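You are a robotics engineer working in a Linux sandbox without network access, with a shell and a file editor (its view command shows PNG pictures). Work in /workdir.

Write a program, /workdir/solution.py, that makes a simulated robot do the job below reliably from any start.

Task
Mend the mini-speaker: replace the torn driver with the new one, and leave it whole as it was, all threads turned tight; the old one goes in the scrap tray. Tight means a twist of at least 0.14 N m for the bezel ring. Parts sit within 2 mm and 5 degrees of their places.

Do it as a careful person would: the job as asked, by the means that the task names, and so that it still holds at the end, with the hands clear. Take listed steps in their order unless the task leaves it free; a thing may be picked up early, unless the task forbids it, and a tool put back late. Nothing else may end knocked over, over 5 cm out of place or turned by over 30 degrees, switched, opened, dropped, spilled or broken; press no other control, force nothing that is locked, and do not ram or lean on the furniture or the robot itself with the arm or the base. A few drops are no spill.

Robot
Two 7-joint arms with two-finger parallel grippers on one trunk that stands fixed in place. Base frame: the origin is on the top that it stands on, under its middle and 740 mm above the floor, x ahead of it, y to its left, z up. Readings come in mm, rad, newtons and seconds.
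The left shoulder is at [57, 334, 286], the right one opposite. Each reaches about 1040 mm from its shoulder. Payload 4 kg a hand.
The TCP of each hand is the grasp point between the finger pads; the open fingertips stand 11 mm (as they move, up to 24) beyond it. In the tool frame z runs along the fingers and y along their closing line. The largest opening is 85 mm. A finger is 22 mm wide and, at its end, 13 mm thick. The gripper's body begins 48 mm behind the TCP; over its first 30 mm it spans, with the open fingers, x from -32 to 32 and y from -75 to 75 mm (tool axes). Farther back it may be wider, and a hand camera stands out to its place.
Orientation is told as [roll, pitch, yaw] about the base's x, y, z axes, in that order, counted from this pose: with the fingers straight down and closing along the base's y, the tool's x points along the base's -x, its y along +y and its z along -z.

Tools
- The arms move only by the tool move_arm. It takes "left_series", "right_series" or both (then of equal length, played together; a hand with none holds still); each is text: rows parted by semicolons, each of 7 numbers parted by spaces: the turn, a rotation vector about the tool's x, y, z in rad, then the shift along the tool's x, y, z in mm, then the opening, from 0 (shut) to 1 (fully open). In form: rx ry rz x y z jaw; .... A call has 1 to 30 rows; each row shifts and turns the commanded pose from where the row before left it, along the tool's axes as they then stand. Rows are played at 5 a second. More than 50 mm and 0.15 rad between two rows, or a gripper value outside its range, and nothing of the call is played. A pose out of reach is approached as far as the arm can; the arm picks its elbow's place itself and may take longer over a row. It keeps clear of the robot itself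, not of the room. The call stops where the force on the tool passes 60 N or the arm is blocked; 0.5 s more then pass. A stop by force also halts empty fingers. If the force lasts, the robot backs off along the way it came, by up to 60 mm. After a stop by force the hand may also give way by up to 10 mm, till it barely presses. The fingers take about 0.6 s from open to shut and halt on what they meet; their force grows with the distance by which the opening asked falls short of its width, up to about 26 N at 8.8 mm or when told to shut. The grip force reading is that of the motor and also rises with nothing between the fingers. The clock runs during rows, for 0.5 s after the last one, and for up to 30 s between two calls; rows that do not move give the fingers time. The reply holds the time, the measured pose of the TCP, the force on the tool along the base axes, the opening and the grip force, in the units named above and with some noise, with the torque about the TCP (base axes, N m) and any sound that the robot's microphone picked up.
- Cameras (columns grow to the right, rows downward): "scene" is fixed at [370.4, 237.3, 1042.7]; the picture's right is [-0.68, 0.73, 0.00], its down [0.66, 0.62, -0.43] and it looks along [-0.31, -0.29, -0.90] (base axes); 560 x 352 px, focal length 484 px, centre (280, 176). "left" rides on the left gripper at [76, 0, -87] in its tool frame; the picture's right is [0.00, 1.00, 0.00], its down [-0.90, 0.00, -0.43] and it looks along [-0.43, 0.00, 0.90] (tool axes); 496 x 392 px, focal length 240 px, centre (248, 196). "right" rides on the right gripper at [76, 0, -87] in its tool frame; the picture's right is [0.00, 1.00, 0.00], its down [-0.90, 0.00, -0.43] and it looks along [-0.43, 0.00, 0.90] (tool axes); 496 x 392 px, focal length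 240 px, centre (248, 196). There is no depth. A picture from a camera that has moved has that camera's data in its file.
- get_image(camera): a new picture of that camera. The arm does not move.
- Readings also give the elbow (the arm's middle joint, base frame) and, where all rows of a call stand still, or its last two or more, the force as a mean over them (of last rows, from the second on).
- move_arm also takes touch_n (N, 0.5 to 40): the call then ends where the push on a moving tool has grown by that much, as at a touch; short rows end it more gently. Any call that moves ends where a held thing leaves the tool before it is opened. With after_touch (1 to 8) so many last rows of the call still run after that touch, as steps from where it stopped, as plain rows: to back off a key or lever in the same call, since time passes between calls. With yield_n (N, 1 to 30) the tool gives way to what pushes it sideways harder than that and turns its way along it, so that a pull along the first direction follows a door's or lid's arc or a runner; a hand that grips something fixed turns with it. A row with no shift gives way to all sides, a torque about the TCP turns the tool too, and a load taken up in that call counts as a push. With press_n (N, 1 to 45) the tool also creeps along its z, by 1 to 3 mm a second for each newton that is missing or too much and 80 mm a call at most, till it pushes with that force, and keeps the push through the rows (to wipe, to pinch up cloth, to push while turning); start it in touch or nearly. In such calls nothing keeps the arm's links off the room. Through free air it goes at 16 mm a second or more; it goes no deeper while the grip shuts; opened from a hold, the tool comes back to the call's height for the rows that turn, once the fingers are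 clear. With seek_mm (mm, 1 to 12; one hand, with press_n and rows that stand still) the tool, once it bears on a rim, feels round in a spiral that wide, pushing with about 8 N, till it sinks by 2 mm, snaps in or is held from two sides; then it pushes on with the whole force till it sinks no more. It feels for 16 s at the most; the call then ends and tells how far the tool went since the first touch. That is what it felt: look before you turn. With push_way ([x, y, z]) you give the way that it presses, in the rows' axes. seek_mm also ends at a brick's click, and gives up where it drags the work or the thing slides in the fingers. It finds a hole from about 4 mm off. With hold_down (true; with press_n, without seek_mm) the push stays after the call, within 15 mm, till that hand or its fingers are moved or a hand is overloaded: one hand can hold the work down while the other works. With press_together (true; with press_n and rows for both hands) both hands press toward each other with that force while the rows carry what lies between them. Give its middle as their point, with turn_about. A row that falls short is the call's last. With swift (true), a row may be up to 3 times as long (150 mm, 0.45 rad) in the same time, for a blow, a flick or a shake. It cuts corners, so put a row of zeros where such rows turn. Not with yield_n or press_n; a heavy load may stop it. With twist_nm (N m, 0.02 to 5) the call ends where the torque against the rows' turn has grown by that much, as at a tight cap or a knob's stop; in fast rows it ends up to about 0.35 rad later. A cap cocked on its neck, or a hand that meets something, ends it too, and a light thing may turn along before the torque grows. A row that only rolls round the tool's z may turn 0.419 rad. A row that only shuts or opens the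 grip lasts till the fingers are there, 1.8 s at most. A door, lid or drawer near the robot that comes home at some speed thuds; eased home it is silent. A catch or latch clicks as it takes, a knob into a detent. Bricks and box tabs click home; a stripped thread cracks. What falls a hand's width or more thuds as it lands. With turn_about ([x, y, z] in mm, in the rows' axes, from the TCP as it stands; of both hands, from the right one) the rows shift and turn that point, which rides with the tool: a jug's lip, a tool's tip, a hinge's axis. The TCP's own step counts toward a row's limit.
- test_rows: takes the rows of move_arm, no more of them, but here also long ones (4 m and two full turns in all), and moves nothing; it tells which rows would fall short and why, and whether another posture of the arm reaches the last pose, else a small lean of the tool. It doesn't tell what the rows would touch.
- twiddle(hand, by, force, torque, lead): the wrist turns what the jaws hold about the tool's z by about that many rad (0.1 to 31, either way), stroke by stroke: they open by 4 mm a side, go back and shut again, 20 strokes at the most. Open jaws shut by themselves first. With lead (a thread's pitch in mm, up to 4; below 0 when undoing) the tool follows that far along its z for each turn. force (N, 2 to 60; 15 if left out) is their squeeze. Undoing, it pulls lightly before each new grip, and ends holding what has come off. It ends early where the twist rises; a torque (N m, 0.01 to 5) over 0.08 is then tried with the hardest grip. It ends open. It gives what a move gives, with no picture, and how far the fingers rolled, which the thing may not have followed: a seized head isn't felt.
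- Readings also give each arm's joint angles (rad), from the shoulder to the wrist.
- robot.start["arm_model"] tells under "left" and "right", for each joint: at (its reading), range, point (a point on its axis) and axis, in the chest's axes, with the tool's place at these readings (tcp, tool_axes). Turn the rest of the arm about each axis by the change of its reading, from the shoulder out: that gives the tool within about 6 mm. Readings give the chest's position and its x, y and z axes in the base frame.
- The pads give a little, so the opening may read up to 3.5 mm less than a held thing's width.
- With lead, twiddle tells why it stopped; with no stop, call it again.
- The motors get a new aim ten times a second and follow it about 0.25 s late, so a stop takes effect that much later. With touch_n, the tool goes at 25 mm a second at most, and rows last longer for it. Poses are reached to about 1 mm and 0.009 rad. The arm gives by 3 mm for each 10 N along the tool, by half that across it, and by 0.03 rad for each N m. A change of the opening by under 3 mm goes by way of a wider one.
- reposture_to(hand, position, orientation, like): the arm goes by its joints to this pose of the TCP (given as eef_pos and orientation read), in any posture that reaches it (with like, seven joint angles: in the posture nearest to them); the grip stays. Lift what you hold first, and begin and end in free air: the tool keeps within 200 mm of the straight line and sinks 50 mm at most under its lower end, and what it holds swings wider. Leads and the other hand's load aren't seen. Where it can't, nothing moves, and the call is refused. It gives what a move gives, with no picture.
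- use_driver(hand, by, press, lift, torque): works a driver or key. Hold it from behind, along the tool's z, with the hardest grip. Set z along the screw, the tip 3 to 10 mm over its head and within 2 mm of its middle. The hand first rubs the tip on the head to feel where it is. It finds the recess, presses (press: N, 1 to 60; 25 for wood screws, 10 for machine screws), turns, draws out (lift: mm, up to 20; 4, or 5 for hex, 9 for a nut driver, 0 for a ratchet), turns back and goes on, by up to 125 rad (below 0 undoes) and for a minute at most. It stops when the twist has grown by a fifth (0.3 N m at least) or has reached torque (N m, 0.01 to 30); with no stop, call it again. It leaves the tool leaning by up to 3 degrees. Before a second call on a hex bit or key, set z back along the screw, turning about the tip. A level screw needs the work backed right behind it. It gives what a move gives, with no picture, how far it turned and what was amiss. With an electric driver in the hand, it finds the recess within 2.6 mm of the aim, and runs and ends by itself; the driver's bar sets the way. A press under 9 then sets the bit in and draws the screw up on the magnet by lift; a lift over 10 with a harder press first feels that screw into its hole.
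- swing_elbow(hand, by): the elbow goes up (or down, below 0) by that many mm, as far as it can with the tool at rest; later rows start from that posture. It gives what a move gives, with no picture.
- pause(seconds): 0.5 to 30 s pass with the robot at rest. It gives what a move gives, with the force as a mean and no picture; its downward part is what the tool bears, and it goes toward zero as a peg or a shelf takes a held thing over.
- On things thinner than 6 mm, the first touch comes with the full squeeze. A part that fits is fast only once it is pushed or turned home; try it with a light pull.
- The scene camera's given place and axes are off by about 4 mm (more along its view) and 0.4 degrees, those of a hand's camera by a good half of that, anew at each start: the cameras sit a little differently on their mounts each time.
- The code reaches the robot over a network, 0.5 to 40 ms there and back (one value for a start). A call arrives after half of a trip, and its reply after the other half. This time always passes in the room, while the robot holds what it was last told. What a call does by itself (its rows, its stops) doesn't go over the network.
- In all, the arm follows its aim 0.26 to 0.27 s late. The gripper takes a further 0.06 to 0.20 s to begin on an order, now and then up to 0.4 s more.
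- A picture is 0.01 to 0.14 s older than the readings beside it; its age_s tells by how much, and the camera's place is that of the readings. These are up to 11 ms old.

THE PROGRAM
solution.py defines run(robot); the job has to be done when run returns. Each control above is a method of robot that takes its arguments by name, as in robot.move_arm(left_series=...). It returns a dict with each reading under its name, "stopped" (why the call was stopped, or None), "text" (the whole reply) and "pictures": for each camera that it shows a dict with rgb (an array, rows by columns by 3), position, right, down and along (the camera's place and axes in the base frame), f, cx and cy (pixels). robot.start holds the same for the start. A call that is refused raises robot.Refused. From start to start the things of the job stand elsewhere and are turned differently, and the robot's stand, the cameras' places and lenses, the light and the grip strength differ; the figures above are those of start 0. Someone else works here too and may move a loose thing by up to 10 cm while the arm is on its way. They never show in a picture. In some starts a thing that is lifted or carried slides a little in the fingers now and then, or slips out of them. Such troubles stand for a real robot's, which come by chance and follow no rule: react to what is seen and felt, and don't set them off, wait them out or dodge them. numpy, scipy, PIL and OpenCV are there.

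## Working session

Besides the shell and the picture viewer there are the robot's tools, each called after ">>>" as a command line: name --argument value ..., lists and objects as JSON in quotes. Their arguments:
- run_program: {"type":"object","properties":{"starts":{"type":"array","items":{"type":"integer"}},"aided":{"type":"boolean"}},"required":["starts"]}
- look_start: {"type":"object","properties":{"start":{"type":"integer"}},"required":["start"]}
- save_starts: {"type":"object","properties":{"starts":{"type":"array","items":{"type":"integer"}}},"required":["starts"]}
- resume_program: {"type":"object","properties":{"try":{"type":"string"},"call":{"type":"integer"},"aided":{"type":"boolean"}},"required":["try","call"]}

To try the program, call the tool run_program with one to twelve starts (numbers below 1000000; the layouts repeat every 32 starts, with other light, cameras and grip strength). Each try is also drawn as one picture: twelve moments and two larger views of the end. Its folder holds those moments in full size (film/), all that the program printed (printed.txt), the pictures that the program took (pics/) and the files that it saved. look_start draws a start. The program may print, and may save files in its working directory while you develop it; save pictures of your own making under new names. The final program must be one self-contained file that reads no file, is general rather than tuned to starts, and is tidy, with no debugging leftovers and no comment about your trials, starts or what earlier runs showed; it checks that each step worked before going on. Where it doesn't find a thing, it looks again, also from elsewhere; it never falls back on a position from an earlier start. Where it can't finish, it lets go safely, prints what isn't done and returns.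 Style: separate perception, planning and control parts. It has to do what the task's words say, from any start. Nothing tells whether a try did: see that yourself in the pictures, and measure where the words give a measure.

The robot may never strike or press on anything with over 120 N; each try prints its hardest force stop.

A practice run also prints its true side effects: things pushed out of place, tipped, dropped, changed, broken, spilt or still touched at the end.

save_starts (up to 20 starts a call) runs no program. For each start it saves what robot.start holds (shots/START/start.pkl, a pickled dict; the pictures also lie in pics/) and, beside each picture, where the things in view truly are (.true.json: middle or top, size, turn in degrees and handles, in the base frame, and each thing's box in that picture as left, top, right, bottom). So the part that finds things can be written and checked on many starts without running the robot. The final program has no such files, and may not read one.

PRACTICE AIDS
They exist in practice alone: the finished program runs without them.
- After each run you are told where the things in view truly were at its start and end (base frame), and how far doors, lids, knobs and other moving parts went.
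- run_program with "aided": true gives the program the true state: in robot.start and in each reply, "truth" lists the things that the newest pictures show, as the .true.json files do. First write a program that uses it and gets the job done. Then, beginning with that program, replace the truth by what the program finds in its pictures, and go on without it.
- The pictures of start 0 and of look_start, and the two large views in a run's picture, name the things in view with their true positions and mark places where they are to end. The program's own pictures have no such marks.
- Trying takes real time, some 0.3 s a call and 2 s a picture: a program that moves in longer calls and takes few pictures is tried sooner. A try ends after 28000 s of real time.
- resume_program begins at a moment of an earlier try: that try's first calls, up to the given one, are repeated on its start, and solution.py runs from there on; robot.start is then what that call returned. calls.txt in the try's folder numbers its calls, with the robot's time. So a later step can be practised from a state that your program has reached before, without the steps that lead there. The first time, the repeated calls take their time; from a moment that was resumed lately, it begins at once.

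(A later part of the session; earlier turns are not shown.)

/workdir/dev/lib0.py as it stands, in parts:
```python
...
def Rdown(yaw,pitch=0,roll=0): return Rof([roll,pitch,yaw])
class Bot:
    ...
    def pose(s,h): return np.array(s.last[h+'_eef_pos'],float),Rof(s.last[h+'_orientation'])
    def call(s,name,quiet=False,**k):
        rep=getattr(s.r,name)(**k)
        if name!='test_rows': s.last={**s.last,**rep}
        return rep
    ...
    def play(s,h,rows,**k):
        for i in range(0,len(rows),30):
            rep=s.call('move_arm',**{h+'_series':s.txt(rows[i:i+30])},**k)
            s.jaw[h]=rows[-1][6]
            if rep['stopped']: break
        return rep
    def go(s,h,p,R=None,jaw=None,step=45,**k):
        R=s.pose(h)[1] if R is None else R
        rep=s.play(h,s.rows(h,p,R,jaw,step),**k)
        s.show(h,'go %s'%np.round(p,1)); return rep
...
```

```bash
cd /workdir; cat $(ls -d runs/* | tail -1)/printed.txt | sed 's/ q \[[^]]*\]//' | cut -c1-260
```

```text
go [300  13 361] | t 1.5 p [300.7, 11.5, 361.6] o [0.0, -0.002, 0.0] F [-0.4, 0.0, 1.0] M [-0.02, 0.0, -0.01] w 85.2 g 0.1 stop None
go [ 230 -110  150] | t 3.4 p [226.0, -106.9, 149.0] o [0.002, 0.0, 0.0] F [0.4, -0.3, 0.0] M [-0.02, 0.0, 0.0] w 85.2 g 0.1 stop None
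pause | t 4.4 p [226.1, -106.7, 149.8] o [0.0, 0.0, 0.0] F [0.1, 0.7, 0.2] M [0.02, -0.01, 0.03] w 85.2 g 0.2 stop None
pause | t 5.4 p [226.1, -106.7, 149.7] o [0.0, 0.0, 0.0] F [0.7, -0.4, 0.5] M [0.0, 0.03, -0.03] w 85.2 g 0.0 stop None
zero | t 6.2 p [226.1, -106.7, 149.7] o [0.0, 0.0, 0.0] F [0.5, -0.1, -0.4] M [0.0, -0.02, 0.01] w 85.2 g 0.0 stop None
40 | t 6.9 p [225.8, -105.5, 109.3] o [0.002, 0.0, 0.0] F [0.4, 0.6, -0.2] M [-0.04, -0.01, 0.0] w 85.2 g 0.1 stop None
40 | t 7.6 p [228.3, -104.9, 68.4] o [0.002, 0.0, 0.0] F [-0.1, -0.6, -0.7] M [-0.02, -0.01, 0.01] w 85.2 g 0.0 stop None
pause | t 8.6 p [228.4, -104.7, 68.8] o [0.0, 0.0, 0.0] F [0.4, 0.7, -0.3] M [0.03, 0.01, 0.03] w 85.2 g 0.0 stop None
go [ 230 -110   35] | t 9.4 p [229.4, -110.2, 34.5] o [0.002, 0.0, 0.0] F [0.8, -0.6, 0.2] M [-0.03, 0.02, -0.01] w 85.2 g 0.0 stop None
touch | t 16.4 p [230.8, -113.5, 10.7] o [0.0, 0.0, 0.0] F [0.1, -0.3, 1.0] M [0.02, 0.0, -0.03] w 85.2 g 0.0 stop stopped in row 28 (left hand): the force on the tool changed by as much as was asked; the commanded pose now lies on the row's line, as far along
   >> left joints allow a turn about the tool's z of: [2.094, -4.712] / stopped in row 28 (left hand): the force on the tool changed by as much as was asked; the commanded pose now lies on the row's line, as far along as the tool got
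still | t 17.6 p [230.4, -112.5, 10.6] o [0.0, 0.0, 0.0] F [-0.3, 0.2, 0.7] M [-0.02, -0.02, 0.0] w 85.2 g 0.0 stop None
   >> left joints allow a turn about the tool's z of: [2.094, -4.712]
go [ 230 -110   35] | t 18.8 p [229.7, -110.3, 35.9] o [0.0, 0.0, 0.0] F [0.5, -0.1, 1.3] M [-0.03, 0.02, -0.03] w 59.3 g 0.0 stop None
touch | t 23.9 p [230.1, -110.6, 19.3] o [0.0, 0.0, 0.0] F [-0.1, 0.6, 0.9] M [0.01, 0.0, 0.03] w 59.3 g 0.0 stop stopped in row 18 (left hand): the force on the tool changed by as much as was asked; the commanded pose now lies on the row's line, as far along 
   >> left joints allow a turn about the tool's z of: [2.094, -4.712] / stopped in row 18 (left hand): the force on the tool changed by as much as was asked; the commanded pose now lies on the row's line, as far along as the tool got
still | t 25.0 p [230.3, -111.4, 19.1] o [0.0, 0.0, 0.0] F [-0.3, 0.3, 0.8] M [0.03, -0.01, -0.03] w 59.3 g 0.1 stop None
   >> left joints allow a turn about the tool's z of: [2.094, -4.712]
go [ 230 -110   35] | t 26.3 p [228.5, -110.9, 34.3] o [0.0, 0.0, 0.0] F [-0.2, 0.0, 0.0] M [0.02, 0.01, 0.0] w 47.3 g 0.1 stop None
touch | t 31.1 p [230.1, -109.6, 21.3] o [0.0, 0.0, 0.0] F [-0.2, 1.1, 0.3] M [0.0, -0.03, 0.01] w 47.3 g 0.0 stop stopped in row 17 (left hand): the force on the tool changed by as much as was asked; the commanded pose now lies on the row's line, as far along
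   >> left joints allow a turn about the tool's z of: [2.094, -4.712] / stopped in row 17 (left hand): the force on the tool changed by as much as was asked; the commanded pose now lies on the row's line, as far along as the tool got
still | t 32.2 p [230.1, -109.7, 21.3] o [0.0, 0.0, 0.0] F [0.2, -0.1, 0.3] M [0.04, -0.04, -0.03] w 47.3 g 0.1 stop None
   >> left joints allow a turn about the tool's z of: [2.094, -4.712]
go [ 230 -110   35] | t 33.5 p [229.8, -109.5, 35.1] o [0.0, 0.0, 0.0] F [-0.4, -0.4, 0.4] M [0.0, 0.03, 0.0] w 0.3 g 23.0 stop None
touch | t 37.5 p [229.3, -109.6, 23.8] o [0.0, 0.0, 0.0] F [0.1, 1.0, 0.8] M [0.01, 0.03, 0.03] w 0.3 g 22.5 stop stopped in row 13 (left hand): the force on the tool changed by as much as was asked; the commanded pose now lies on the row's line, as far along 
   >> left joints allow a turn about the tool's z of: [2.094, -4.712] / stopped in row 13 (left hand): the force on the tool changed by as much as was asked; the commanded pose now lies on the row's line, as far along as the tool got
still | t 38.6 p [229.2, -109.7, 23.8] o [0.0, 0.0, 0.0] F [-0.2, -0.4, -0.2] M [0.03, 0.01, -0.01] w 0.3 g 22.5 stop None
   >> left joints allow a turn about the tool's z of: [2.094, -4.712]
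go [ 230 -110  120] | t 39.8 p [228.9, -110.3, 121.3] o [-0.002, -0.002, 0.0] F [1.7, -0.4, 0.3] M [-0.02, 0.02, 0.0] w 85.1 g 0.0 stop None
go [149 -36 120] | t 40.9 p [150.8, -35.7, 122.5] o [-0.004, -0.004, 0.0] F [-0.2, -0.2, 0.8] M [0.01, 0.02, 0.03] w 85.1 g 0.0 stop None
go [149 -36  71] | t 41.9 p [148.9, -36.1, 70.3] o [0.007, 0.002, -0.002] F [-0.4, 0.2, 0.5] M [0.01, 0.01, 0.04] w 85.1 g 0.0 stop None
go [149 -36  71] | t 42.6 p [148.9, -36.4, 70.2] o [0.005, 0.001, 0.0] F [0.0, 0.2, -0.1] M [0.01, 0.01, 0.02] w 85.1 g 0.1 stop None
shut | t 44.3 p [148.8, -35.9, 70.5] o [0.0, 0.002, 0.0] F [-1.0, 1.2, -0.6] M [0.01, -0.02, -0.01] w 57.9 g 31.4 stop None
   >> left joints allow a turn about the tool's z of: [2.443, -4.363]
     truth mini-speaker body [149.0, -36.0, 27.0] -46.0 0 [0.0, 54.0]
press | t 45.4 p [148.8, -36.1, 70.4] o [0.0, 0.0, 0.0] F [-1.0, 4.1, 21.3] M [0.21, -0.04, -0.02] w 57.9 g 30.8 stop None
   >> left joints allow a turn about the tool's z of: [2.443, -4.363]
turn | t 46.1 p [149.1, -37.7, 70.4] o [0.0, 0.0, 0.094] F [-0.8, 2.0, 18.4] M [0.16, 0.07, -0.22] w 57.9 g 31.0 stop None
   >> left joints allow a turn about the tool's z of: [2.443, -4.189]
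     truth mini-speaker body [149.0, -38.0, 27.0] -41.0 0 [0.0, 54.0]
turn | t 46.9 p [149.8, -38.1, 70.5] o [-0.003, 0.0, 0.196] F [0.3, 1.3, 20.7] M [0.22, 0.03, -0.26] w 57.9 g 30.7 stop None
   >> left joints allow a turn about the tool's z of: [2.618, -4.189]
     truth mini-speaker body [150.0, -38.0, 27.0] -37.0 0 [0.0, 54.0]
turn | t 47.7 p [149.8, -38.7, 70.5] o [-0.004, 0.002, 0.295] F [1.2, 0.7, 19.9] M [0.06, 0.02, -0.18] w 57.9 g 30.6 stop None
   >> left joints allow a turn about the tool's z of: [2.618, -4.014]
turn | t 48.4 p [150.0, -38.5, 70.4] o [-0.005, 0.002, 0.396] F [1.9, 0.4, 19.8] M [0.08, 0.02, -0.24] w 57.9 g 30.9 stop None
   >> left joints allow a turn about the tool's z of: [2.793, -4.014]
turn | t 49.6 p [150.0, -38.5, 70.5] o [-0.005, 0.003, 0.7] F [-0.4, 1.1, 19.6] M [0.04, -0.02, -0.04] w 57.9 g 31.2 stop None
   >> left joints allow a turn about the tool's z of: [3.142, -3.665]
     truth mini-speaker body [150.0, -39.0, 27.0] -29.0 0 [0.0, 54.0]
turn | t 50.7 p [150.1, -38.5, 70.5] o [-0.001, 0.007, 0.998] F [-1.1, 0.3, 19.7] M [0.02, -0.16, -0.04] w 57.9 g 30.7 stop None
   >> left joints allow a turn about the tool's z of: [3.316, -3.491]
     truth mini-speaker body [150.0, -39.0, 27.0] -29.0 0 [0.0, 54.0]
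turn | t 51.9 p [150.1, -38.5, 70.5] o [-0.002, 0.007, 1.304] F [-0.3, 0.7, 19.3] M [0.03, -0.04, -0.04] w 57.9 g 30.3 stop None
   >> left joints allow a turn about the tool's z of: [3.665, -3.142]
     truth mini-speaker body [150.0, -39.0, 27.0] -28.0 0 [0.0, 54.0]
     truth bezel ring [150.0, -39.0, 61.0] 28.0 0 [46.0, 76.0]
turn | t 53.0 p [150.0, -38.6, 70.6] o [-0.002, 0.007, 1.601] F [-0.6, 0.1, 19.2] M [0.02, -0.04, -0.01] w 57.9 g 31.1 stop None
   >> left joints allow a turn about the tool's z of: [4.014, -2.793]
     truth mini-speaker body [150.0, -39.0, 27.0] -28.0 0 [0.0, 54.0]
     truth bezel ring [150.0, -39.0, 61.0] 45.0 0 [46.0, 76.0]
```

```bash
cd /workdir; cat > dev/t3.py <<'E'
def run(robot):
    b=Bot(robot); h='left'
    P,R=b.pose(h); R=Rdown(0)
    def mv(tag,p,n,R1=None,still=0,**k):
        nonlocal P,R
        R1=R if R1 is None else R1
        rows=b.rows(h,p,R1,1,step=np.linalg.norm(np.array(p)-P)/n+1e-3,start=(P,R))+[[0,0,0,0,0,0,1]]*still
        b.play(h,rows,**k); P=np.array(p,float); R=R1
        q,Q=b.pose(h)
        print(tag,'t',b.last['time'],'err',np.round(q-P,1),np.round(Rot.from_matrix(Q@R.T).as_rotvec(),3),b.last[h+'_joint angles'])
    mv('a',[300,13,361],5)
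    mv('b',[230,-110,150],6)
    mv('z',[230,-110,150],1,still=4)
    for z in (110,70,60,50,45,40,35,30,35,40,50,70,110): mv('z%d'%z,[230,-110,z],2)
    mv('z',[230,-110,110],1,still=4)
    mv('slow',[230,-110,50],30)
    mv('up',[230,-110,110],2)
    mv('touch',[230,-110,50],10,touch_n=10)
    for d in (1,2,3,4,3,2,1,0,-1,-2): mv('x%d'%d,[230+d,-110,50],1)
    for d in (1,2,3,4,3,2,1,0,-1,-2): mv('y%d'%d,[228,-110+d,50],1)
    for a in (.5,1,1.5,2,1,0,-.5): mv('yaw%.1f'%a,[228,-112,50],1,Rdown(a))
E
cat dev/lib0.py dev/t3.py > solution.py; cat > dev/last.sh <<'E'
#!/bin/bash
cat $(ls -d /workdir/runs/* | sort -t/ -k4 -n | tail -1)/printed.txt
E
chmod +x dev/last.sh
```

```text
(no output)
```

>>> run_program --starts '[8]'

```text
start 8: the program ran to its end; ended at 55 s after 47 calls; force stops 0; side effects: none; picture: runs/006_start8/film.png
truly, at the start (base frame, mm): mini-speaker body middle [149.0, -36.0, 27.0], turned -46.0 degrees; new driver middle [130.0, -205.0, 14.0], turned 173.0 degrees; mesh cap middle [149.0, -36.0, 68.0], turned -46.0 degrees; bezel ring middle [149.0, -36.0, 61.0], turned -46.0 degrees; torn driver middle [149.0, -36.0, 53.0], turned -46.0 degrees; can scrap top [120.0, 110.0, 4.0], turned -90.0 degrees; leaflet middle [418.0, -31.0, 133.0], turned -87.0 degrees; lid middle [550.0, -480.0, 153.0], turned -70.0 degrees; penetrating oil can middle [550.0, -480.0, 81.0], turned -70.0 degrees; glue bottle middle [550.0, 320.0, 88.0], turned -90.0 degrees
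truly, at the end (base frame, mm): mini-speaker body middle [149.0, -36.0, 27.0], turned -46.0 degrees; new driver middle [130.0, -205.0, 14.0], turned 173.0 degrees; mesh cap middle [149.0, -36.0, 68.0], turned -46.0 degrees; bezel ring middle [149.0, -36.0, 61.0], turned -46.0 degrees; torn driver middle [149.0, -36.0, 53.0], turned -46.0 degrees; can scrap top [120.0, 110.0, 4.0], turned -90.0 degrees; leaflet middle [418.0, -31.0, 133.0], turned -87.0 degrees; scrap tray middle [120.0, 110.0, 14.0], turned -90.0 degrees; lid middle [550.0, -480.0, 153.0], turned -70.0 degrees; penetrating oil can middle [550.0, -480.0, 81.0], turned -70.0 degrees
0.1 -0.7 -0.1] [0. 0. 0.] [1.107, 0.721, -0.136, 1.745, 0.141, 0.684, 1.822]
x3 t 31.4 err [-0.2 -0.5  0.1] [0. 0. 0.] [1.105, 0.721, -0.136, 1.744, 0.143, 0.686, 1.824]
x4 t 32.2 err [-0.1 -0.1 -0.1] [0. 0. 0.] [1.103, 0.723, -0.136, 1.744, 0.143, 0.686, 1.826]
x3 t 32.9 err [-0.3 -0.6 -0.2] [0. 0. 0.] [1.105, 0.723, -0.136, 1.744, 0.143, 0.686, 1.822]
x2 t 33.6 err [-0.6  0.3 -0.2] [0. 0. 0.] [1.107, 0.721, -0.136, 1.749, 0.143, 0.682, 1.82]
x1 t 34.4 err [-0.8  1.1 -1.5] [0. 0. 0.] [1.108, 0.721, -0.136, 1.752, 0.145, 0.677, 1.817]
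x0 t 35.1 err [ 0.3  0.9 -1.2] [0. 0. 0.] [1.108, 0.721, -0.136, 1.752, 0.145, 0.679, 1.817]
x-1 t 35.8 err [ 0.5  0.4 -0.2] [0. 0. 0.] [1.11, 0.719, -0.138, 1.752, 0.143, 0.681, 1.815]
x-2 t 36.6 err [ 0.3  0.5 -0.4] [0. 0. 0.] [1.114, 0.719, -0.138, 1.752, 0.143, 0.681, 1.813]
y1 t 37.3 err [-0.2  0.6 -0.4] [0. 0. 0.] [1.112, 0.717, -0.138, 1.756, 0.145, 0.677, 1.813]
y2 t 38.0 err [ 1.   0.5 -0.4] [0. 0. 0.] [1.108, 0.716, -0.138, 1.759, 0.145, 0.675, 1.815]
y3 t 38.8 err [ 0.8  0.3 -1. ] [0. 0. 0.] [1.108, 0.716, -0.138, 1.763, 0.145, 0.672, 1.815]
y4 t 39.5 err [ 0.5  0.3 -1.2] [0. 0. 0.] [1.108, 0.716, -0.138, 1.766, 0.145, 0.668, 1.815]
y3 t 40.3 err [ 0.9  0.3 -1. ] [0. 0. 0.] [1.108, 0.717, -0.138, 1.761, 0.145, 0.674, 1.815]
y2 t 41.0 err [ 0.9  1.3 -1. ] [0. 0. 0.] [1.108, 0.717, -0.138, 1.761, 0.145, 0.674, 1.815]
y1 t 41.7 err [ 1.1  0.7 -0.7] [0. 0. 0.] [1.108, 0.719, -0.138, 1.756, 0.145, 0.677, 1.815]
y0 t 42.5 err [ 1.5  0.2 -0.9] [0. 0. 0.] [1.11, 0.721, -0.138, 1.751, 0.147, 0.679, 1.813]
y-1 t 43.2 err [0.8 0.1 0.1] [0. 0. 0.] [1.112, 0.721, -0.14, 1.747, 0.145, 0.684, 1.812]
y-2 t 44.0 err [ 0.1 -0.5  0.2] [0. 0. 0.] [1.114, 0.723, -0.14, 1.744, 0.145, 0.686, 1.81]
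yaw0.5 t 45.3 err [-0.1 -0.6 -0.5] [0.001 0.003 0.004] [1.192, 0.716, -0.017, 1.745, 0.016, 0.682, 1.421]
yaw1.0 t 46.6 err [ 0.9  0.  -0.5] [0.001 0.002 0.002] [1.288, 0.716, 0.133, 1.749, -0.138, 0.688, 1.058]
yaw1.5 t 48.0 err [-0.2 -0.2 -0.5] [ 0.003 -0.003 -0.001] [1.377, 0.723, 0.258, 1.754, -0.258, 0.7, 0.661]
yaw2.0 t 49.3 err [-0.3  0.7  0. ] [ 0.002  0.001 -0.002] [1.459, 0.735, 0.393, 1.761, -0.394, 0.728, 0.284]
yaw1.0 t 51.5 err [-0.1 -0.8 -1.4] [-0.001 -0.002 -0.002] [1.295, 0.716, 0.136, 1.751, -0.141, 0.682, 1.061]
yaw0.0 t 53.6 err [-0.2 -0.6  0.2] [ 0.003 -0.002 -0.002] [1.114, 0.723, -0.145, 1.74, 0.155, 0.691, 1.801]
yaw-0.5 t 54.9 err [ 0.1 -0.3 -0.2] [ 0.002 -0.001 -0.001] [1.026, 0.738, -0.278, 1.74, 0.291, 0.703, 2.185]
```

```bash
cd /workdir; dev/last.sh | head -24
```

```text
a t 1.6 err [ 3.2 -1.7 -0.3] [ 0.    -0.004  0.   ] [0.796, 0.215, -0.157, 1.445, 0.037, 1.482, 2.189]
b t 3.3 err [-1.7  0.4 -1. ] [0.003 0.    0.   ] [1.098, 0.557, -0.161, 1.656, 0.106, 0.942, 1.843]
z t 4.8 err [-1.8  0.9 -0.4] [0. 0. 0.] [1.094, 0.553, -0.162, 1.66, 0.106, 0.937, 1.845]
z110 t 5.8 err [-1.8  1.1 -0.2] [0. 0. 0.] [1.096, 0.613, -0.161, 1.707, 0.126, 0.833, 1.829]
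z70 t 6.7 err [ 0.5  0.8 -0.4] [0.002 0.    0.   ] [1.096, 0.684, -0.155, 1.738, 0.147, 0.731, 1.815]
z60 t 7.7 err [-0.1  1.2 -0.4] [0.002 0.    0.   ] [1.1, 0.702, -0.154, 1.745, 0.152, 0.707, 1.81]
z50 t 8.6 err [ 1.2 -0.2 -1.2] [0. 0. 0.] [1.098, 0.724, -0.15, 1.747, 0.159, 0.682, 1.806]
z45 t 9.6 err [ 1.1  0.2 -1.1] [0. 0. 0.] [1.1, 0.733, -0.15, 1.751, 0.161, 0.67, 1.805]
z40 t 10.5 err [ 0.1 -0.3 -0.8] [0. 0. 0.] [1.103, 0.742, -0.148, 1.754, 0.164, 0.658, 1.799]
z35 t 11.4 err [-0.1 -0.5  0.6] [0. 0. 0.] [1.105, 0.749, -0.147, 1.754, 0.166, 0.651, 1.798]
z30 t 12.4 err [ 0.  -0.4 -0.7] [0. 0. 0.] [1.105, 0.761, -0.145, 1.758, 0.169, 0.635, 1.794]
z35 t 13.5 err [ 0.   0.2 -1.3] [0. 0. 0.] [1.117, 0.75, -0.126, 1.758, 0.145, 0.644, 1.815]
z40 t 14.4 err [ 0.3 -0.4 -0.3] [-0.002  0.     0.   ] [1.115, 0.74, -0.129, 1.754, 0.143, 0.656, 1.817]
z50 t 15.4 err [ 0.4 -0.6 -0.2] [0. 0. 0.] [1.11, 0.721, -0.136, 1.747, 0.141, 0.682, 1.819]
z70 t 16.3 err [-1.  -0.7 -1.1] [-0.002  0.     0.   ] [1.107, 0.686, -0.147, 1.738, 0.14, 0.728, 1.817]
z110 t 17.3 err [ 0.7 -1.8  1.1] [-0.002  0.     0.   ] [1.087, 0.618, -0.169, 1.695, 0.131, 0.84, 1.827]
z t 18.8 err [ 0.2 -1.5  0.7] [0. 0. 0.] [1.089, 0.618, -0.169, 1.695, 0.131, 0.84, 1.827]
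slow t 25.4 err [ 0.5  0.1 -1.1] [0. 0. 0.] [1.11, 0.721, -0.134, 1.749, 0.141, 0.682, 1.819]
up t 26.3 err [1.5 1.3 1.5] [-0.002  0.     0.   ] [1.084, 0.613, -0.169, 1.703, 0.131, 0.836, 1.831]
touch t 29.2 err [-0.5  0.3 -1.3] [0.002 0.    0.   ] [1.112, 0.723, -0.134, 1.751, 0.141, 0.681, 1.817]
x1 t 29.9 err [-0.2 -0.6 -1.3] [0. 0. 0.] [1.11, 0.723, -0.136, 1.747, 0.141, 0.682, 1.819]
x2 t 30.7 err [-0.1 -0.7 -0.1] [0. 0. 0.] [1.107, 0.721, -0.136, 1.745, 0.141, 0.684, 1.822]
x3 t 31.4 err [-0.2 -0.5  0.1] [0. 0. 0.] [1.105, 0.721, -0.136, 1.744, 0.143, 0.686, 1.824]
x4 t 32.2 err [-0.1 -0.1 -0.1] [0. 0. 0.] [1.103, 0.723, -0.136, 1.744, 0.143, 0.686, 1.826]
```

```bash
cd /workdir; cat >> dev/lib0.py <<'E'
    def fine(s,h,p,R=None,jaw=None,tol=0.5,n=4,**k):
        R=s.pose(h)[1] if R is None else R
        for i in range(n):
            rep=s.play(h,s.rows(h,p,R,jaw),**k)
            if np.linalg.norm(s.pose(h)[0]-p)<tol or rep['stopped']: break
        s.brief(h,'fine %s n%d'%(np.round(p,1),i)); return rep
    def brief(s,h,tag=''):
        L=s.last
        print(tag,'| t',L['time'],'p',L[h+'_eef_pos'],'o',L[h+'_orientation'],'F',L[h+'_wrist_force'],'M',L[h+'_moment'],'w',L[h+'_width'],L[h+'_gripper_force'],(L['stopped'] or '')[:90],flush=True)
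        t=[l for l in L['text'].split('\n') if not l.startswith(('left','right','chest','time','stopped'))]
        if t: print('   >>',' / '.join(t))
def tr(rep,*names):
    o=[]
    for t in rep.get('truth',[]):
        if any(n in t['name'] for n in names): o.append('%s %s y%s t%s'%(t['name'][-6:],t.get('centre'),t.get('yaw'),t.get('tilt')))
    print('     truth','; '.join(o))
E
cat > dev/t4.py <<'E'
def run(robot):
    b=Bot(robot); h='left'
    b.go(h,[300,13,361])
    C=np.array([149,-36,0.])
    b.go(h,[149,-36,120],Rdown(-1.5))
    b.fine(h,C+[0,0,70],Rdown(-1.5))
    for s in range(5):
        r=b.play(h,[[0,0,0,0,0,0,0]]); b.brief(h,'shut')
        pn=35 if s==0 else 12
        r=b.play(h,[[0,0,0,0,0,0,0]]*3,press_n=pn); b.brief(h,'press')
        for i in range(4):
            r=b.play(h,[[0,0,-0.2,0,0,0,0]]*4,press_n=pn); b.brief(h,'turn')
            if s==0 and i==0: r=b.call('get_image',camera='scene'); tr(r,'body','ring')
        z=b.pose(h)[0][2]
        r=b.play(h,[[0,0,0,0,0,0,0.9]]); b.brief(h,'open')
        r=b.play(h,[[0,0,0.4,0,0,0,0.9]]*8); b.brief(h,'back')
        r=b.call('get_image',camera='scene'); tr(r,'body','ring')
        for t in r['truth']:
            if 'body' in t['name']: C[:2]=t['centre'][:2]
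        b.fine(h,C+[0,0,z],Rdown(-1.5))
E
cat dev/lib0.py dev/t4.py > solution.py
```

```text
(no output)
```

>>> run_program --starts '[8]' --aided true

```text
start 8: the program ran to its end; ended at 92 s after 67 calls; force stops 0; side effects: none; picture: runs/007_start8/film.png
truly, at the start (base frame, mm): mini-speaker body middle [149.0, -36.0, 27.0], turned -46.0 degrees; new driver middle [130.0, -205.0, 14.0], turned 173.0 degrees; mesh cap middle [149.0, -36.0, 68.0], turned -46.0 degrees; bezel ring middle [149.0, -36.0, 61.0], turned -46.0 degrees; torn driver middle [149.0, -36.0, 53.0], turned -46.0 degrees; can scrap top [120.0, 110.0, 4.0], turned -90.0 degrees; leaflet middle [418.0, -31.0, 133.0], turned -87.0 degrees; lid middle [550.0, -480.0, 153.0], turned -70.0 degrees; penetrating oil can middle [550.0, -480.0, 81.0], turned -70.0 degrees; glue bottle middle [550.0, 320.0, 88.0], turned -90.0 degrees
truly, at the end (base frame, mm): mini-speaker body middle [154.0, -48.0, 27.0], turned 139.0 degrees; new driver middle [130.0, -205.0, 14.0], turned 173.0 degrees; bezel ring middle [154.0, -48.0, 61.0], turned 139.0 degrees; can scrap top [120.0, 110.0, 4.0], turned -90.0 degrees; scrap tray middle [120.0, 110.0, 14.0], turned -90.0 degrees; leaflet middle [418.0, -31.0, 133.0], turned -87.0 degrees; lid middle [550.0, -480.0, 153.0], turned -70.0 degrees; penetrating oil can middle [550.0, -480.0, 81.0], turned -70.0 degrees; cross screwdriver middle [250.0, 369.0, 101.0], turned -90.0 degrees
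133.0 t0; l ring [153.0, -44.0, 61.0] y133.0 t0
fine [153.  -44.   63.4] n2 | t 58.8 p [153.1, -44.4, 63.6] o [-0.002, 0.003, -1.499] F [-0.2, -0.2, -0.6] M [-0.01, 0.0, 0.0] w 76.9 0.0 
shut | t 60.4 p [153.3, -44.3, 63.7] o [0.0, 0.003, -1.499] F [0.5, 0.1, 3.0] M [-0.02, 0.02, -0.04] w 58.8 30.8 
press | t 61.6 p [153.3, -44.4, 63.7] o [0.0, 0.003, -1.499] F [-0.1, 2.7, 11.5] M [0.07, 0.06, -0.01] w 58.8 30.2 
turn | t 63.3 p [153.4, -45.8, 63.5] o [-0.002, -0.004, -0.707] F [0.9, -0.2, 12.6] M [0.1, 0.03, -0.15] w 58.8 31.1 
turn | t 65.0 p [152.9, -46.2, 63.5] o [-0.002, -0.002, 0.096] F [-0.9, 0.0, 10.4] M [0.17, 0.05, -0.08] w 58.8 29.9 
turn | t 66.8 p [152.5, -45.8, 63.5] o [0.0, 0.003, 0.894] F [-0.3, 0.2, 11.6] M [-0.07, -0.03, -0.14] w 58.8 30.9 
turn | t 68.5 p [153.1, -46.9, 63.5] o [-0.002, 0.004, 1.693] F [0.7, 0.6, 14.6] M [-0.03, 0.04, -0.12] w 58.8 31.0 
open | t 70.1 p [153.1, -46.7, 63.5] o [0.0, 0.004, 1.693] F [-0.1, 0.3, -0.2] M [0.02, 0.03, 0.01] w 77.0 0.1 
back | t 73.5 p [153.2, -44.3, 58.0] o [-0.002, 0.002, -1.498] F [0.6, 0.1, -0.5] M [-0.02, 0.04, -0.01] w 77.0 0.0 
     truth r body [153.0, -47.0, 27.0] y-44.0 t0; l ring [153.0, -47.0, 61.0] y-44.0 t0
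fine [153.  -47.   63.5] n3 | t 76.5 p [153.7, -47.1, 63.8] o [-0.004, 0.0, -1.497] F [0.3, 0.6, -0.6] M [-0.02, -0.01, 0.0] w 77.0 0.0 
shut | t 78.2 p [153.7, -47.5, 64.0] o [-0.002, -0.002, -1.497] F [0.1, 1.6, 3.1] M [0.01, 0.0, 0.03] w 58.9 30.4 
press | t 79.3 p [153.7, -47.6, 63.9] o [-0.002, -0.002, -1.497] F [0.5, 3.0, 13.0] M [0.09, 0.04, 0.01] w 58.9 30.4 
turn | t 81.0 p [153.6, -49.9, 63.9] o [-0.002, -0.01, -0.705] F [1.4, -1.3, 11.1] M [0.11, -0.03, -0.09] w 58.9 30.6 
turn | t 82.8 p [154.2, -48.8, 64.1] o [-0.004, -0.005, 0.099] F [1.4, -1.1, 11.9] M [0.24, -0.11, -0.1] w 58.9 30.1 
turn | t 84.5 p [153.7, -48.8, 64.1] o [-0.004, 0.0, 0.897] F [0.9, 0.9, 12.1] M [0.15, 0.08, -0.08] w 58.9 30.8 
turn | t 86.3 p [153.8, -48.8, 64.1] o [-0.003, 0.005, 1.7] F [0.7, 0.2, 11.6] M [0.15, 0.0, -0.16] w 58.9 30.6 
open | t 87.6 p [153.7, -48.6, 64.0] o [-0.001, 0.003, 1.7] F [-0.3, -0.4, -0.3] M [0.0, -0.01, -0.01] w 77.0 0.1 
back | t 91.0 p [152.8, -47.3, 58.3] o [-0.004, -0.003, -1.503] F [0.3, -0.5, -0.5] M [0.02, -0.05, 0.0] w 77.0 0.1 
     truth r body [154.0, -48.0, 27.0] y139.0 t0; l ring [154.0, -48.0, 61.0] y139.0 t0
fine [154.  -48.   64.1] n1 | t 92.5 p [154.1, -48.0, 64.2] o [-0.002, -0.004, -1.501] F [0.7, -0.7, -0.7] M [-0.02, -0.04, -0.01] w 77.0 0.1
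```

```bash
cd /workdir; dev/last.sh | head -40
```

```text
go [300  13 361] | t 2.2 p [302.0, 11.0, 361.0] o [0.0, 0.0, 0.0] F [-0.4, 0.0, 0.9] M [-0.02, 0.0, -0.01] w 85.2 g 0.1 q [0.796, 0.216, -0.157, 1.442, 0.033, 1.487, 2.189] stop None
go [149 -36 120] | t 4.9 p [147.7, -33.8, 118.8] o [0.002, -0.002, -1.503] F [0.4, -0.3, 0.4] M [-0.02, 0.0, 0.0] w 85.2 g 0.1 q [0.887, 0.503, -0.611, 2.009, 0.421, 0.752, 2.892] stop None
fine [149. -36.  70.] n3 | t 8.8 p [148.2, -35.7, 70.1] o [-0.002, 0.004, -1.499] F [-0.5, -0.1, -0.1] M [0.01, 0.0, -0.02] w 85.2 0.0 
shut | t 10.5 p [148.9, -35.6, 70.2] o [0.0, 0.002, -1.499] F [0.0, -0.1, 0.3] M [-0.02, 0.01, 0.0] w 58.8 30.5 
press | t 11.6 p [149.0, -37.0, 63.3] o [0.004, 0.0, -1.501] F [0.9, 3.1, 21.4] M [0.14, 0.05, -0.09] w 58.8 30.9 
turn | t 13.4 p [149.4, -41.5, 63.1] o [-0.002, -0.012, -0.716] F [-0.4, 0.4, 34.7] M [0.15, -0.04, -0.42] w 58.8 30.5 
     truth r body [149.0, -41.0, 27.0] y-1.0 t0; l ring [149.0, -41.0, 61.0] y-1.0 t0
turn | t 15.1 p [151.4, -41.5, 63.0] o [-0.004, -0.011, 0.088] F [4.8, 0.4, 33.9] M [0.36, -0.14, -0.36] w 58.8 30.0 
turn | t 16.9 p [151.0, -39.7, 63.2] o [-0.005, -0.002, 0.887] F [3.1, 2.5, 35.2] M [0.53, 0.19, -0.3] w 58.8 30.1 
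turn | t 18.7 p [150.1, -41.4, 63.1] o [0.0, 0.012, 1.688] F [0.2, 0.5, 33.9] M [0.1, -0.04, -0.43] w 58.8 30.7 
open | t 20.6 p [149.8, -41.1, 62.8] o [0.002, 0.011, 1.689] F [-0.6, 0.5, -0.8] M [0.01, 0.05, -0.02] w 76.7 0.0 
back | t 23.4 p [149.3, -35.0, 48.1] o [0.003, 0.0, -1.501] F [0.0, -0.1, -0.9] M [-0.01, 0.04, -0.01] w 76.7 0.1 
     truth r body [152.0, -43.0, 27.0] y127.0 t0; l ring [152.0, -43.0, 61.0] y127.0 t0
fine [152.  -43.   63.1] n3 | t 26.4 p [152.1, -43.2, 63.2] o [0.005, 0.002, -1.496] F [0.9, -0.1, -0.1] M [-0.03, 0.01, 0.01] w 76.7 0.0 
shut | t 28.0 p [151.8, -43.4, 63.4] o [0.004, 0.002, -1.498] F [-0.5, 0.7, 2.6] M [-0.03, -0.02, -0.01] w 58.9 30.6 
press | t 29.1 p [151.8, -43.4, 63.3] o [0.004, 0.002, -1.498] F [0.0, 2.9, 13.5] M [0.1, 0.09, 0.0] w 58.9 31.0 
turn | t 30.9 p [152.5, -44.5, 63.2] o [0.0, -0.007, -0.702] F [1.0, -0.1, 11.0] M [0.13, 0.06, -0.1] w 58.9 31.1 
turn | t 32.6 p [153.4, -44.3, 63.3] o [-0.002, -0.007, 0.099] F [3.0, 0.0, 12.1] M [0.17, 0.07, -0.11] w 58.9 30.5 
turn | t 34.4 p [152.8, -44.5, 63.2] o [-0.002, -0.002, 0.895] F [1.1, 0.4, 11.2] M [0.18, 0.07, -0.11] w 58.9 30.3 
turn | t 36.1 p [153.1, -44.1, 63.2] o [-0.002, 0.002, 1.695] F [2.0, 0.9, 10.9] M [0.11, 0.01, -0.1] w 58.9 30.6 
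open | t 37.5 p [153.1, -43.9, 63.1] o [0.0, 0.002, 1.695] F [0.2, 0.6, -1.1] M [0.0, -0.01, -0.03] w 76.7 0.0 
back | t 40.5 p [152.3, -44.1, 58.7] o [-0.002, -0.003, -1.504] F [-0.5, 0.1, 0.4] M [0.0, 0.0, -0.01] w 76.7 0.1 
     truth r body [153.0, -44.0, 27.0] y-50.0 t0; l ring [153.0, -44.0, 61.0] y-50.0 t0
fine [153.  -44.   63.2] n1 | t 42.0 p [152.9, -43.6, 63.1] o [-0.002, 0.005, -1.502] F [0.1, 0.0, 0.3] M [-0.03, 0.0, -0.02] w 76.7 0.1 
shut | t 43.6 p [152.9, -43.7, 63.4] o [0.0, 0.005, -1.501] F [-0.2, -1.5, -0.8] M [-0.02, 0.01, 0.05] w 58.8 30.6 
press | t 44.8 p [152.9, -43.7, 63.3] o [0.0, 0.007, -1.501] F [0.3, 2.1, 12.8] M [0.11, 0.07, 0.04] w 58.8 30.8 
turn | t 46.5 p [153.0, -44.9, 63.4] o [0.0, -0.002, -0.703] F [0.0, -1.4, 11.8] M [0.16, 0.0, -0.08] w 58.8 30.9 
turn | t 48.2 p [153.0, -45.4, 63.4] o [0.0, -0.003, 0.094] F [0.6, -0.1, 13.0] M [-0.01, 0.06, -0.16] w 58.8 30.5 
turn | t 50.0 p [153.3, -44.8, 63.4] o [-0.002, -0.003, 0.897] F [-0.1, 1.3, 14.3] M [0.13, 0.12, -0.17] w 58.8 30.5 
turn | t 51.7 p [153.1, -44.6, 63.4] o [0.0, 0.0, 1.697] F [0.5, 0.8, 11.5] M [-0.04, 0.01, -0.12] w 58.8 30.6 
open | t 53.3 p [153.0, -44.4, 63.4] o [0.0, 0.0, 1.697] F [-0.6, 0.2, 0.3] M [0.0, -0.02, 0.02] w 76.9 0.0 
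back | t 56.5 p [153.1, -43.2, 58.7] o [-0.002, 0.003, -1.503] F [-0.1, -0.7, -0.7] M [-0.02, 0.02, 0.01] w 76.9 0.1 
     truth r body [153.0, -44.0, 27.0] y133.0 t0; l ring [153.0, -44.0, 61.0] y133.0 t0
fine [153.  -44.   63.4] n2 | t 58.8 p [153.1, -44.4, 63.6] o [-0.002, 0.003, -1.499] F [-0.2, -0.2, -0.6] M [-0.01, 0.0, 0.0] w 76.9 0.0 
shut | t 60.4 p [153.3, -44.3, 63.7] o [0.0, 0.003, -1.499] F [0.5, 0.1, 3.0] M [-0.02, 0.02, -0.04] w 58.8 30.8 
press | t 61.6 p [153.3, -44.4, 63.7] o [0.0, 0.003, -1.499] F [-0.1, 2.7, 11.5] M [0.07, 0.06, -0.01] w 58.8 30.2 
turn | t 63.3 p [153.4, -45.8, 63.5] o [-0.002, -0.004, -0.707] F [0.9, -0.2, 12.6] M [0.1, 0.03, -0.15] w 58.8 31.1 
turn | t 65.0 p [152.9, -46.2, 63.5] o [-0.002, -0.002, 0.096] F [-0.9, 0.0, 10.4] M [0.17, 0.05, -0.08] w 58.8 29.9 
turn | t 66.8 p [152.5, -45.8, 63.5] o [0.0, 0.003, 0.894] F [-0.3, 0.2, 11.6] M [-0.07, -0.03, -0.14] w 58.8 30.9 
turn | t 68.5 p [153.1, -46.9, 63.5] o [-0.002, 0.004, 1.693] F [0.7, 0.6, 14.6] M [-0.03, 0.04, -0.12] w 58.8 31.0 
```

```bash
cd /workdir; cat > dev/t4.py <<'E'
def run(robot):
    b=Bot(robot); h='left'
    b.go(h,[300,13,361])
    C=np.array([149,-36,0.])
    b.go(h,[149,-36,120],Rdown(-1.5))
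    b.fine(h,C+[0,0,72],Rdown(-1.5))
    for s in range(6):
        r=b.play(h,[[0,0,0,0,0,0,0]]); b.brief(h,'shut')
        d=10 if s==0 else 3
        r=b.play(h,[[0,0,0,0,0,d/5,0]]*5+[[0]*7]*2); b.brief(h,'press')
        if s==0:
            for i in range(4):
                r=b.play(h,[[0,0,-0.05,0,0,0,0]]*2); b.brief(h,'turn')
            r=b.play(h,[[0,0,0,0,0,-7,0]]); d=3
        for i in range(4):
            r=b.play(h,[[0,0,-0.2,0,0,-0.05,0]]*4); b.brief(h,'turn')
        r=b.play(h,[[0,0,0,0,0,-d,0]]+[[0]*7]*2); b.brief(h,'unload')
        z=b.pose(h)[0][2]
        r=b.play(h,[[0,0,0,0,0,0,0.9]]); 
        r=b.play(h,[[0,0,0.4,0,0,0,0.9]]*8); 
        r=b.call('get_image',camera='scene'); tr(r,'body','ring')
        for t in r['truth']:
            if 'body' in t['name']: C[:2]=t['centre'][:2]
        b.fine(h,C+[0,0,z],Rdown(-1.5))
E
cat dev/lib0.py dev/t4.py > solution.py
```

```text
(no output)
```

>>> run_program --starts '[8]' --aided true

```text
start 8: the program ran to its end; ended at 114 s after 88 calls; force stops 0; side effects: none; picture: runs/008_start8/film.png
truly, at the start (base frame, mm): mini-speaker body middle [149.0, -36.0, 27.0], turned -46.0 degrees; new driver middle [130.0, -205.0, 14.0], turned 173.0 degrees; mesh cap middle [149.0, -36.0, 68.0], turned -46.0 degrees; bezel ring middle [149.0, -36.0, 61.0], turned -46.0 degrees; torn driver middle [149.0, -36.0, 53.0], turned -46.0 degrees; can scrap top [120.0, 110.0, 4.0], turned -90.0 degrees; leaflet middle [418.0, -31.0, 133.0], turned -87.0 degrees; lid middle [550.0, -480.0, 153.0], turned -70.0 degrees; penetrating oil can middle [550.0, -480.0, 81.0], turned -70.0 degrees; glue bottle middle [550.0, 320.0, 88.0], turned -90.0 degrees
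truly, at the end (base frame, mm): mini-speaker body middle [149.0, -36.0, 27.0], turned -6.0 degrees; new driver middle [130.0, -205.0, 14.0], turned 173.0 degrees; bezel ring middle [149.0, -36.0, 61.0], turned -6.0 degrees; can scrap top [120.0, 110.0, 4.0], turned -90.0 degrees; scrap tray middle [120.0, 110.0, 14.0], turned -90.0 degrees; leaflet middle [418.0, -31.0, 133.0], turned -87.0 degrees; lid middle [550.0, -480.0, 153.0], turned -70.0 degrees; penetrating oil can middle [550.0, -480.0, 81.0], turned -70.0 degrees; cross screwdriver middle [250.0, 369.0, 101.0], turned -90.0 degrees
 -34.0, 75.4] o [0.002, -0.002, 1.702] F [1.9, -0.1, 2.4] M [0.06, -0.02, 0.0] w 59.0 30.7 
unload | t 72.5 p [149.2, -34.9, 75.7] o [0.004, -0.002, 1.702] F [0.1, 0.1, -2.6] M [0.05, -0.02, 0.01] w 59.0 30.5 
     truth r body [149.0, -35.0, 27.0] y-14.0 t0; l ring [149.0, -35.0, 61.0] y-14.0 t0
fine [149.  -35.   75.7] n1 | t 78.7 p [148.9, -34.9, 75.6] o [0.005, -0.003, -1.505] F [0.9, -0.1, -0.3] M [0.01, 0.01, 0.0] w 76.8 0.0 
shut | t 80.3 p [148.6, -34.8, 75.8] o [0.004, -0.003, -1.505] F [0.1, -0.1, 1.0] M [-0.01, -0.01, 0.0] w 58.8 30.8 
press | t 82.3 p [148.6, -34.9, 75.8] o [0.004, -0.003, -1.505] F [-0.1, 2.8, 10.2] M [0.08, 0.01, 0.01] w 58.8 30.4 
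turn | t 83.6 p [149.9, -35.6, 75.7] o [0.0, -0.011, -0.707] F [1.4, -1.4, 6.6] M [0.14, -0.03, -0.07] w 58.8 30.8 
turn | t 84.9 p [149.4, -35.1, 75.5] o [0.0, -0.007, 0.091] F [-0.9, 0.6, 4.2] M [0.09, 0.0, -0.04] w 58.8 30.5 
turn | t 86.3 p [148.8, -35.0, 75.3] o [-0.003, 0.0, 0.897] F [0.2, 0.4, 4.6] M [0.16, 0.08, -0.03] w 58.8 30.5 
turn | t 87.6 p [150.0, -35.9, 75.5] o [-0.002, 0.005, 1.696] F [0.0, -1.2, 6.4] M [0.01, 0.02, -0.08] w 58.8 30.7 
unload | t 89.5 p [149.2, -34.7, 77.0] o [-0.002, 0.004, 1.696] F [0.5, 1.0, -0.1] M [0.0, 0.0, -0.01] w 58.8 30.9 
     truth r body [149.0, -35.0, 27.0] y170.0 t0; l ring [149.0, -35.0, 61.0] y170.0 t0
fine [149. -35.  77.] n3 | t 98.1 p [148.4, -35.9, 76.4] o [0.002, 0.002, -1.505] F [0.4, 1.3, 0.5] M [0.01, -0.03, -0.01] w 77.1 0.1 
shut | t 99.7 p [149.1, -35.3, 76.5] o [0.002, 0.002, -1.507] F [0.6, -0.3, 0.4] M [-0.02, 0.02, 0.02] w 58.9 30.4 
press | t 101.7 p [149.0, -35.1, 76.5] o [0.004, 0.0, -1.505] F [0.9, -1.8, 5.4] M [0.01, 0.02, -0.03] w 58.9 31.0 
turn | t 103.0 p [148.1, -35.2, 76.4] o [0.002, -0.004, -0.707] F [0.8, 0.4, 6.3] M [0.06, -0.01, -0.11] w 58.9 30.9 
turn | t 104.3 p [148.4, -35.1, 76.4] o [0.0, -0.002, 0.094] F [1.2, -1.8, 6.0] M [0.07, 0.02, -0.05] w 58.9 31.2 
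turn | t 105.7 p [148.1, -36.3, 76.4] o [0.002, 0.0, 0.897] F [-0.2, -0.2, 4.1] M [0.02, 0.02, -0.01] w 58.9 30.7 
turn | t 107.0 p [148.2, -34.9, 76.3] o [0.0, -0.002, 1.697] F [1.7, 1.0, 0.9] M [0.02, 0.03, 0.0] w 58.9 30.4 
unload | t 108.1 p [148.4, -35.3, 77.7] o [0.0, 0.0, 1.693] F [0.8, -0.9, -2.8] M [0.0, 0.0, 0.03] w 58.9 30.6 
     truth r body [149.0, -36.0, 27.0] y-6.0 t0; l ring [149.0, -36.0, 61.0] y-6.0 t0
fine [149.  -36.   77.7] n0 | t 113.8 p [149.4, -36.1, 77.7] o [0.007, -0.005, -1.503] F [-0.7, 0.2, -0.4] M [-0.04, -0.05, 0.01] w 76.8 0.1
```

```bash
cd /workdir; dev/last.sh | head -36
```

```text
go [300  13 361] | t 1.5 p [300.7, 11.5, 361.6] o [0.0, -0.002, 0.0] F [-0.4, 0.0, 1.0] M [-0.02, 0.0, -0.01] w 85.2 g 0.1 q [0.798, 0.211, -0.159, 1.445, 0.035, 1.485, 2.185] stop None
go [149 -36 120] | t 4.3 p [147.6, -34.0, 119.2] o [0.002, 0.005, -1.506] F [-0.3, -0.3, 0.1] M [0.03, -0.01, 0.01] w 85.2 g 0.0 q [0.88, 0.511, -0.625, 2.0, 0.428, 0.766, 2.887] stop None
fine [149. -36.  72.] n3 | t 7.4 p [149.6, -35.7, 72.5] o [-0.002, -0.002, -1.505] F [0.1, 0.6, 0.5] M [-0.04, 0.03, -0.01] w 85.2 0.1 
shut | t 9.1 p [148.9, -36.2, 72.5] o [0.0, -0.002, -1.503] F [0.4, -0.5, 0.6] M [0.03, -0.01, -0.02] w 58.8 30.5 
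press | t 11.0 p [149.0, -36.7, 69.9] o [0.002, -0.005, -1.506] F [-0.2, 3.3, 15.8] M [0.02, 0.03, -0.06] w 58.8 30.5 
turn | t 12.0 p [148.1, -38.1, 69.6] o [0.002, -0.005, -1.414] F [-1.6, 1.4, 16.3] M [0.01, 0.09, -0.14] w 58.8 30.5 
turn | t 12.9 p [148.7, -38.8, 69.6] o [0.002, -0.007, -1.313] F [-0.7, 1.2, 13.9] M [-0.05, 0.02, -0.17] w 58.8 30.9 
turn | t 13.8 p [149.1, -39.3, 69.6] o [0.0, -0.009, -1.213] F [-0.7, -0.3, 15.6] M [0.03, 0.02, -0.22] w 58.8 31.1 
turn | t 14.8 p [149.7, -39.5, 69.7] o [0.001, -0.009, -1.115] F [-0.6, -0.4, 15.1] M [0.03, 0.03, -0.15] w 58.8 31.0 
turn | t 16.8 p [148.6, -36.0, 69.6] o [0.002, 0.0, -0.3] F [0.4, 1.0, -0.5] M [-0.02, 0.0, 0.01] w 58.8 30.3 
turn | t 18.2 p [149.1, -36.3, 69.6] o [0.002, 0.002, 0.498] F [0.4, -0.1, 1.2] M [0.01, -0.03, 0.0] w 58.8 30.4 
turn | t 19.5 p [149.0, -36.5, 71.1] o [-0.002, -0.002, 1.297] F [0.3, 0.0, 0.3] M [-0.02, 0.02, -0.01] w 58.8 30.8 
turn | t 20.9 p [147.8, -36.4, 71.5] o [0.002, 0.0, 2.103] F [-0.5, 0.3, 0.8] M [-0.03, -0.03, -0.01] w 58.8 30.2 
unload | t 22.0 p [149.0, -36.5, 73.9] o [0.002, 0.0, 2.1] F [-0.2, -0.9, -0.6] M [-0.01, 0.0, 0.01] w 58.8 30.5 
     truth r body [149.0, -35.0, 27.0] y161.0 t0; l ring [149.0, -35.0, 61.0] y161.0 t0
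fine [149.  -35.   73.9] n3 | t 29.2 p [148.4, -34.8, 73.8] o [-0.003, 0.001, -1.503] F [0.2, 0.6, -1.1] M [0.02, -0.04, -0.01] w 77.0 0.0 
shut | t 30.9 p [148.5, -34.8, 73.9] o [-0.003, 0.002, -1.499] F [0.3, 0.7, -0.1] M [0.05, -0.03, -0.01] w 58.9 30.7 
press | t 32.8 p [148.4, -34.8, 73.9] o [-0.003, 0.002, -1.499] F [1.0, 2.0, 7.8] M [0.05, 0.02, 0.05] w 58.9 30.8 
turn | t 34.2 p [149.6, -35.7, 73.8] o [-0.002, -0.002, -0.7] F [-1.5, -0.5, 5.8] M [0.03, 0.09, -0.01] w 58.9 30.7 
turn | t 35.6 p [149.9, -35.9, 73.5] o [-0.004, -0.002, 0.101] F [0.5, -1.9, 4.4] M [0.01, 0.08, -0.05] w 58.9 30.2 
turn | t 36.9 p [149.6, -36.8, 73.2] o [-0.002, 0.0, 0.9] F [0.8, -0.3, 5.0] M [0.05, 0.03, -0.07] w 58.9 30.5 
turn | t 38.2 p [148.9, -36.3, 73.3] o [0.0, 0.002, 1.704] F [0.7, -0.8, 2.0] M [0.04, 0.03, -0.03] w 58.9 30.2 
unload | t 39.4 p [148.9, -36.1, 74.7] o [0.0, 0.002, 1.702] F [-0.3, 0.1, -2.9] M [0.03, 0.01, -0.02] w 58.3 30.0 
     truth r body [149.0, -36.0, 27.0] y-17.0 t0; l ring [149.0, -36.0, 61.0] y-17.0 t0
fine [149.  -36.   74.7] n3 | t 46.5 p [149.6, -35.9, 74.4] o [-0.004, 0.0, -1.506] F [0.7, -0.5, 0.0] M [0.0, -0.01, -0.01] w 76.8 0.0 
shut | t 48.1 p [149.4, -35.9, 74.6] o [0.003, 0.002, -1.508] F [-0.5, 0.1, 0.0] M [-0.01, -0.05, -0.01] w 58.8 30.6 
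press | t 50.1 p [149.3, -36.0, 74.6] o [0.005, 0.002, -1.508] F [1.9, 1.5, 7.5] M [0.07, -0.03, 0.01] w 58.8 30.5 
turn | t 51.4 p [149.4, -37.1, 74.4] o [0.0, -0.009, -0.714] F [-1.0, -0.3, 9.3] M [0.05, -0.02, -0.11] w 58.8 30.7 
turn | t 52.7 p [150.0, -36.5, 74.1] o [-0.003, -0.004, 0.094] F [0.3, -0.8, 5.1] M [0.05, -0.03, -0.05] w 58.8 30.1 
turn | t 54.1 p [150.3, -36.6, 74.1] o [-0.005, -0.002, 0.895] F [-0.7, 0.0, 5.3] M [0.2, 0.03, -0.05] w 58.8 31.2 
turn | t 55.4 p [149.7, -37.1, 73.9] o [-0.002, 0.005, 1.695] F [0.7, 0.7, 4.4] M [-0.06, -0.02, -0.07] w 58.8 30.9 
unload | t 56.5 p [148.5, -35.8, 74.9] o [-0.002, 0.002, 1.695] F [-0.2, 0.0, -1.8] M [0.01, -0.01, -0.03] w 58.8 30.8 
     truth r body [148.0, -36.0, 27.0] y164.0 t0; l ring [148.0, -36.0, 61.0] y164.0 t0
fine [148.  -36.   74.9] n1 | t 62.5 p [147.8, -36.0, 74.6] o [0.0, 0.005, -1.5] F [0.0, -0.5, -0.5] M [0.0, 0.0, -0.02] w 76.7 0.1 
shut | t 64.1 p [148.5, -36.0, 75.8] o [0.0, 0.005, -1.497] F [0.7, 0.7, 2.6] M [0.03, 0.02, -0.01] w 59.0 31.0 
press | t 66.1 p [148.4, -35.9, 75.8] o [0.0, 0.004, -1.497] F [0.8, 0.2, 9.3] M [0.05, 0.04, 0.0] w 59.0 31.0 
```

```bash
cd /workdir; cat > dev/t5.py <<'E'
def run(robot):
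    b=Bot(robot); h='left'
    b.go(h,[300,13,361])
    C=np.array([149,-36,0.])
    b.go(h,[149,-36,120],Rdown(0))
    for yaw in (0,-0.2):
        b.fine(h,C+[0,0,76],Rdown(yaw),jaw=0.9)
        r=b.play(h,[[0,0,0,0,0,0,0]]); b.brief(h,'shut')
        for i in range(8):
            r=b.play(h,[[0,0,0,0,0,1,0]]*2+[[0]*7]*3); b.brief(h,'press')
            if b.pose(h)[0][2]<70: break
        r=b.play(h,[[0,0,0,0,0,-1,0]]*int(b.last[h+'_wrist_force'][2]/2.5)+[[0]*7]*3); b.brief(h,'unload')
        r=b.play(h,[[0,0,0,0,0,0,0.9]]); 
    b.go(h,[149,-36,105],Rdown(0))
    j=49/85
    b.fine(h,C+[0,0,101],Rdown(0),jaw=j)
    r=b.play(h,[[0,0,0,0,0,1,j]]*10,touch_n=3); b.brief(h,'touch')
    for i in range(4):
        r=b.play(h,[[0,0,0,0,0,1,j]]*4+[[0,0,0,0,0,0,j]]*3); b.brief(h,'press')
    for i in range(8):
        r=b.play(h,[[0,0,-0.03,0,0,0,j]]*(1 if i<6 else 5)+[[0,0,0,0,0,0,j]]*3); b.brief(h,'turn')
    r=b.play(h,[[0,0,0,0,0,-4,j]]*10)
    r=b.call('get_image',camera=h); tr(r,'body','ring')
E
cat dev/lib0.py dev/t5.py > solution.py
```

```text
(no output)
```

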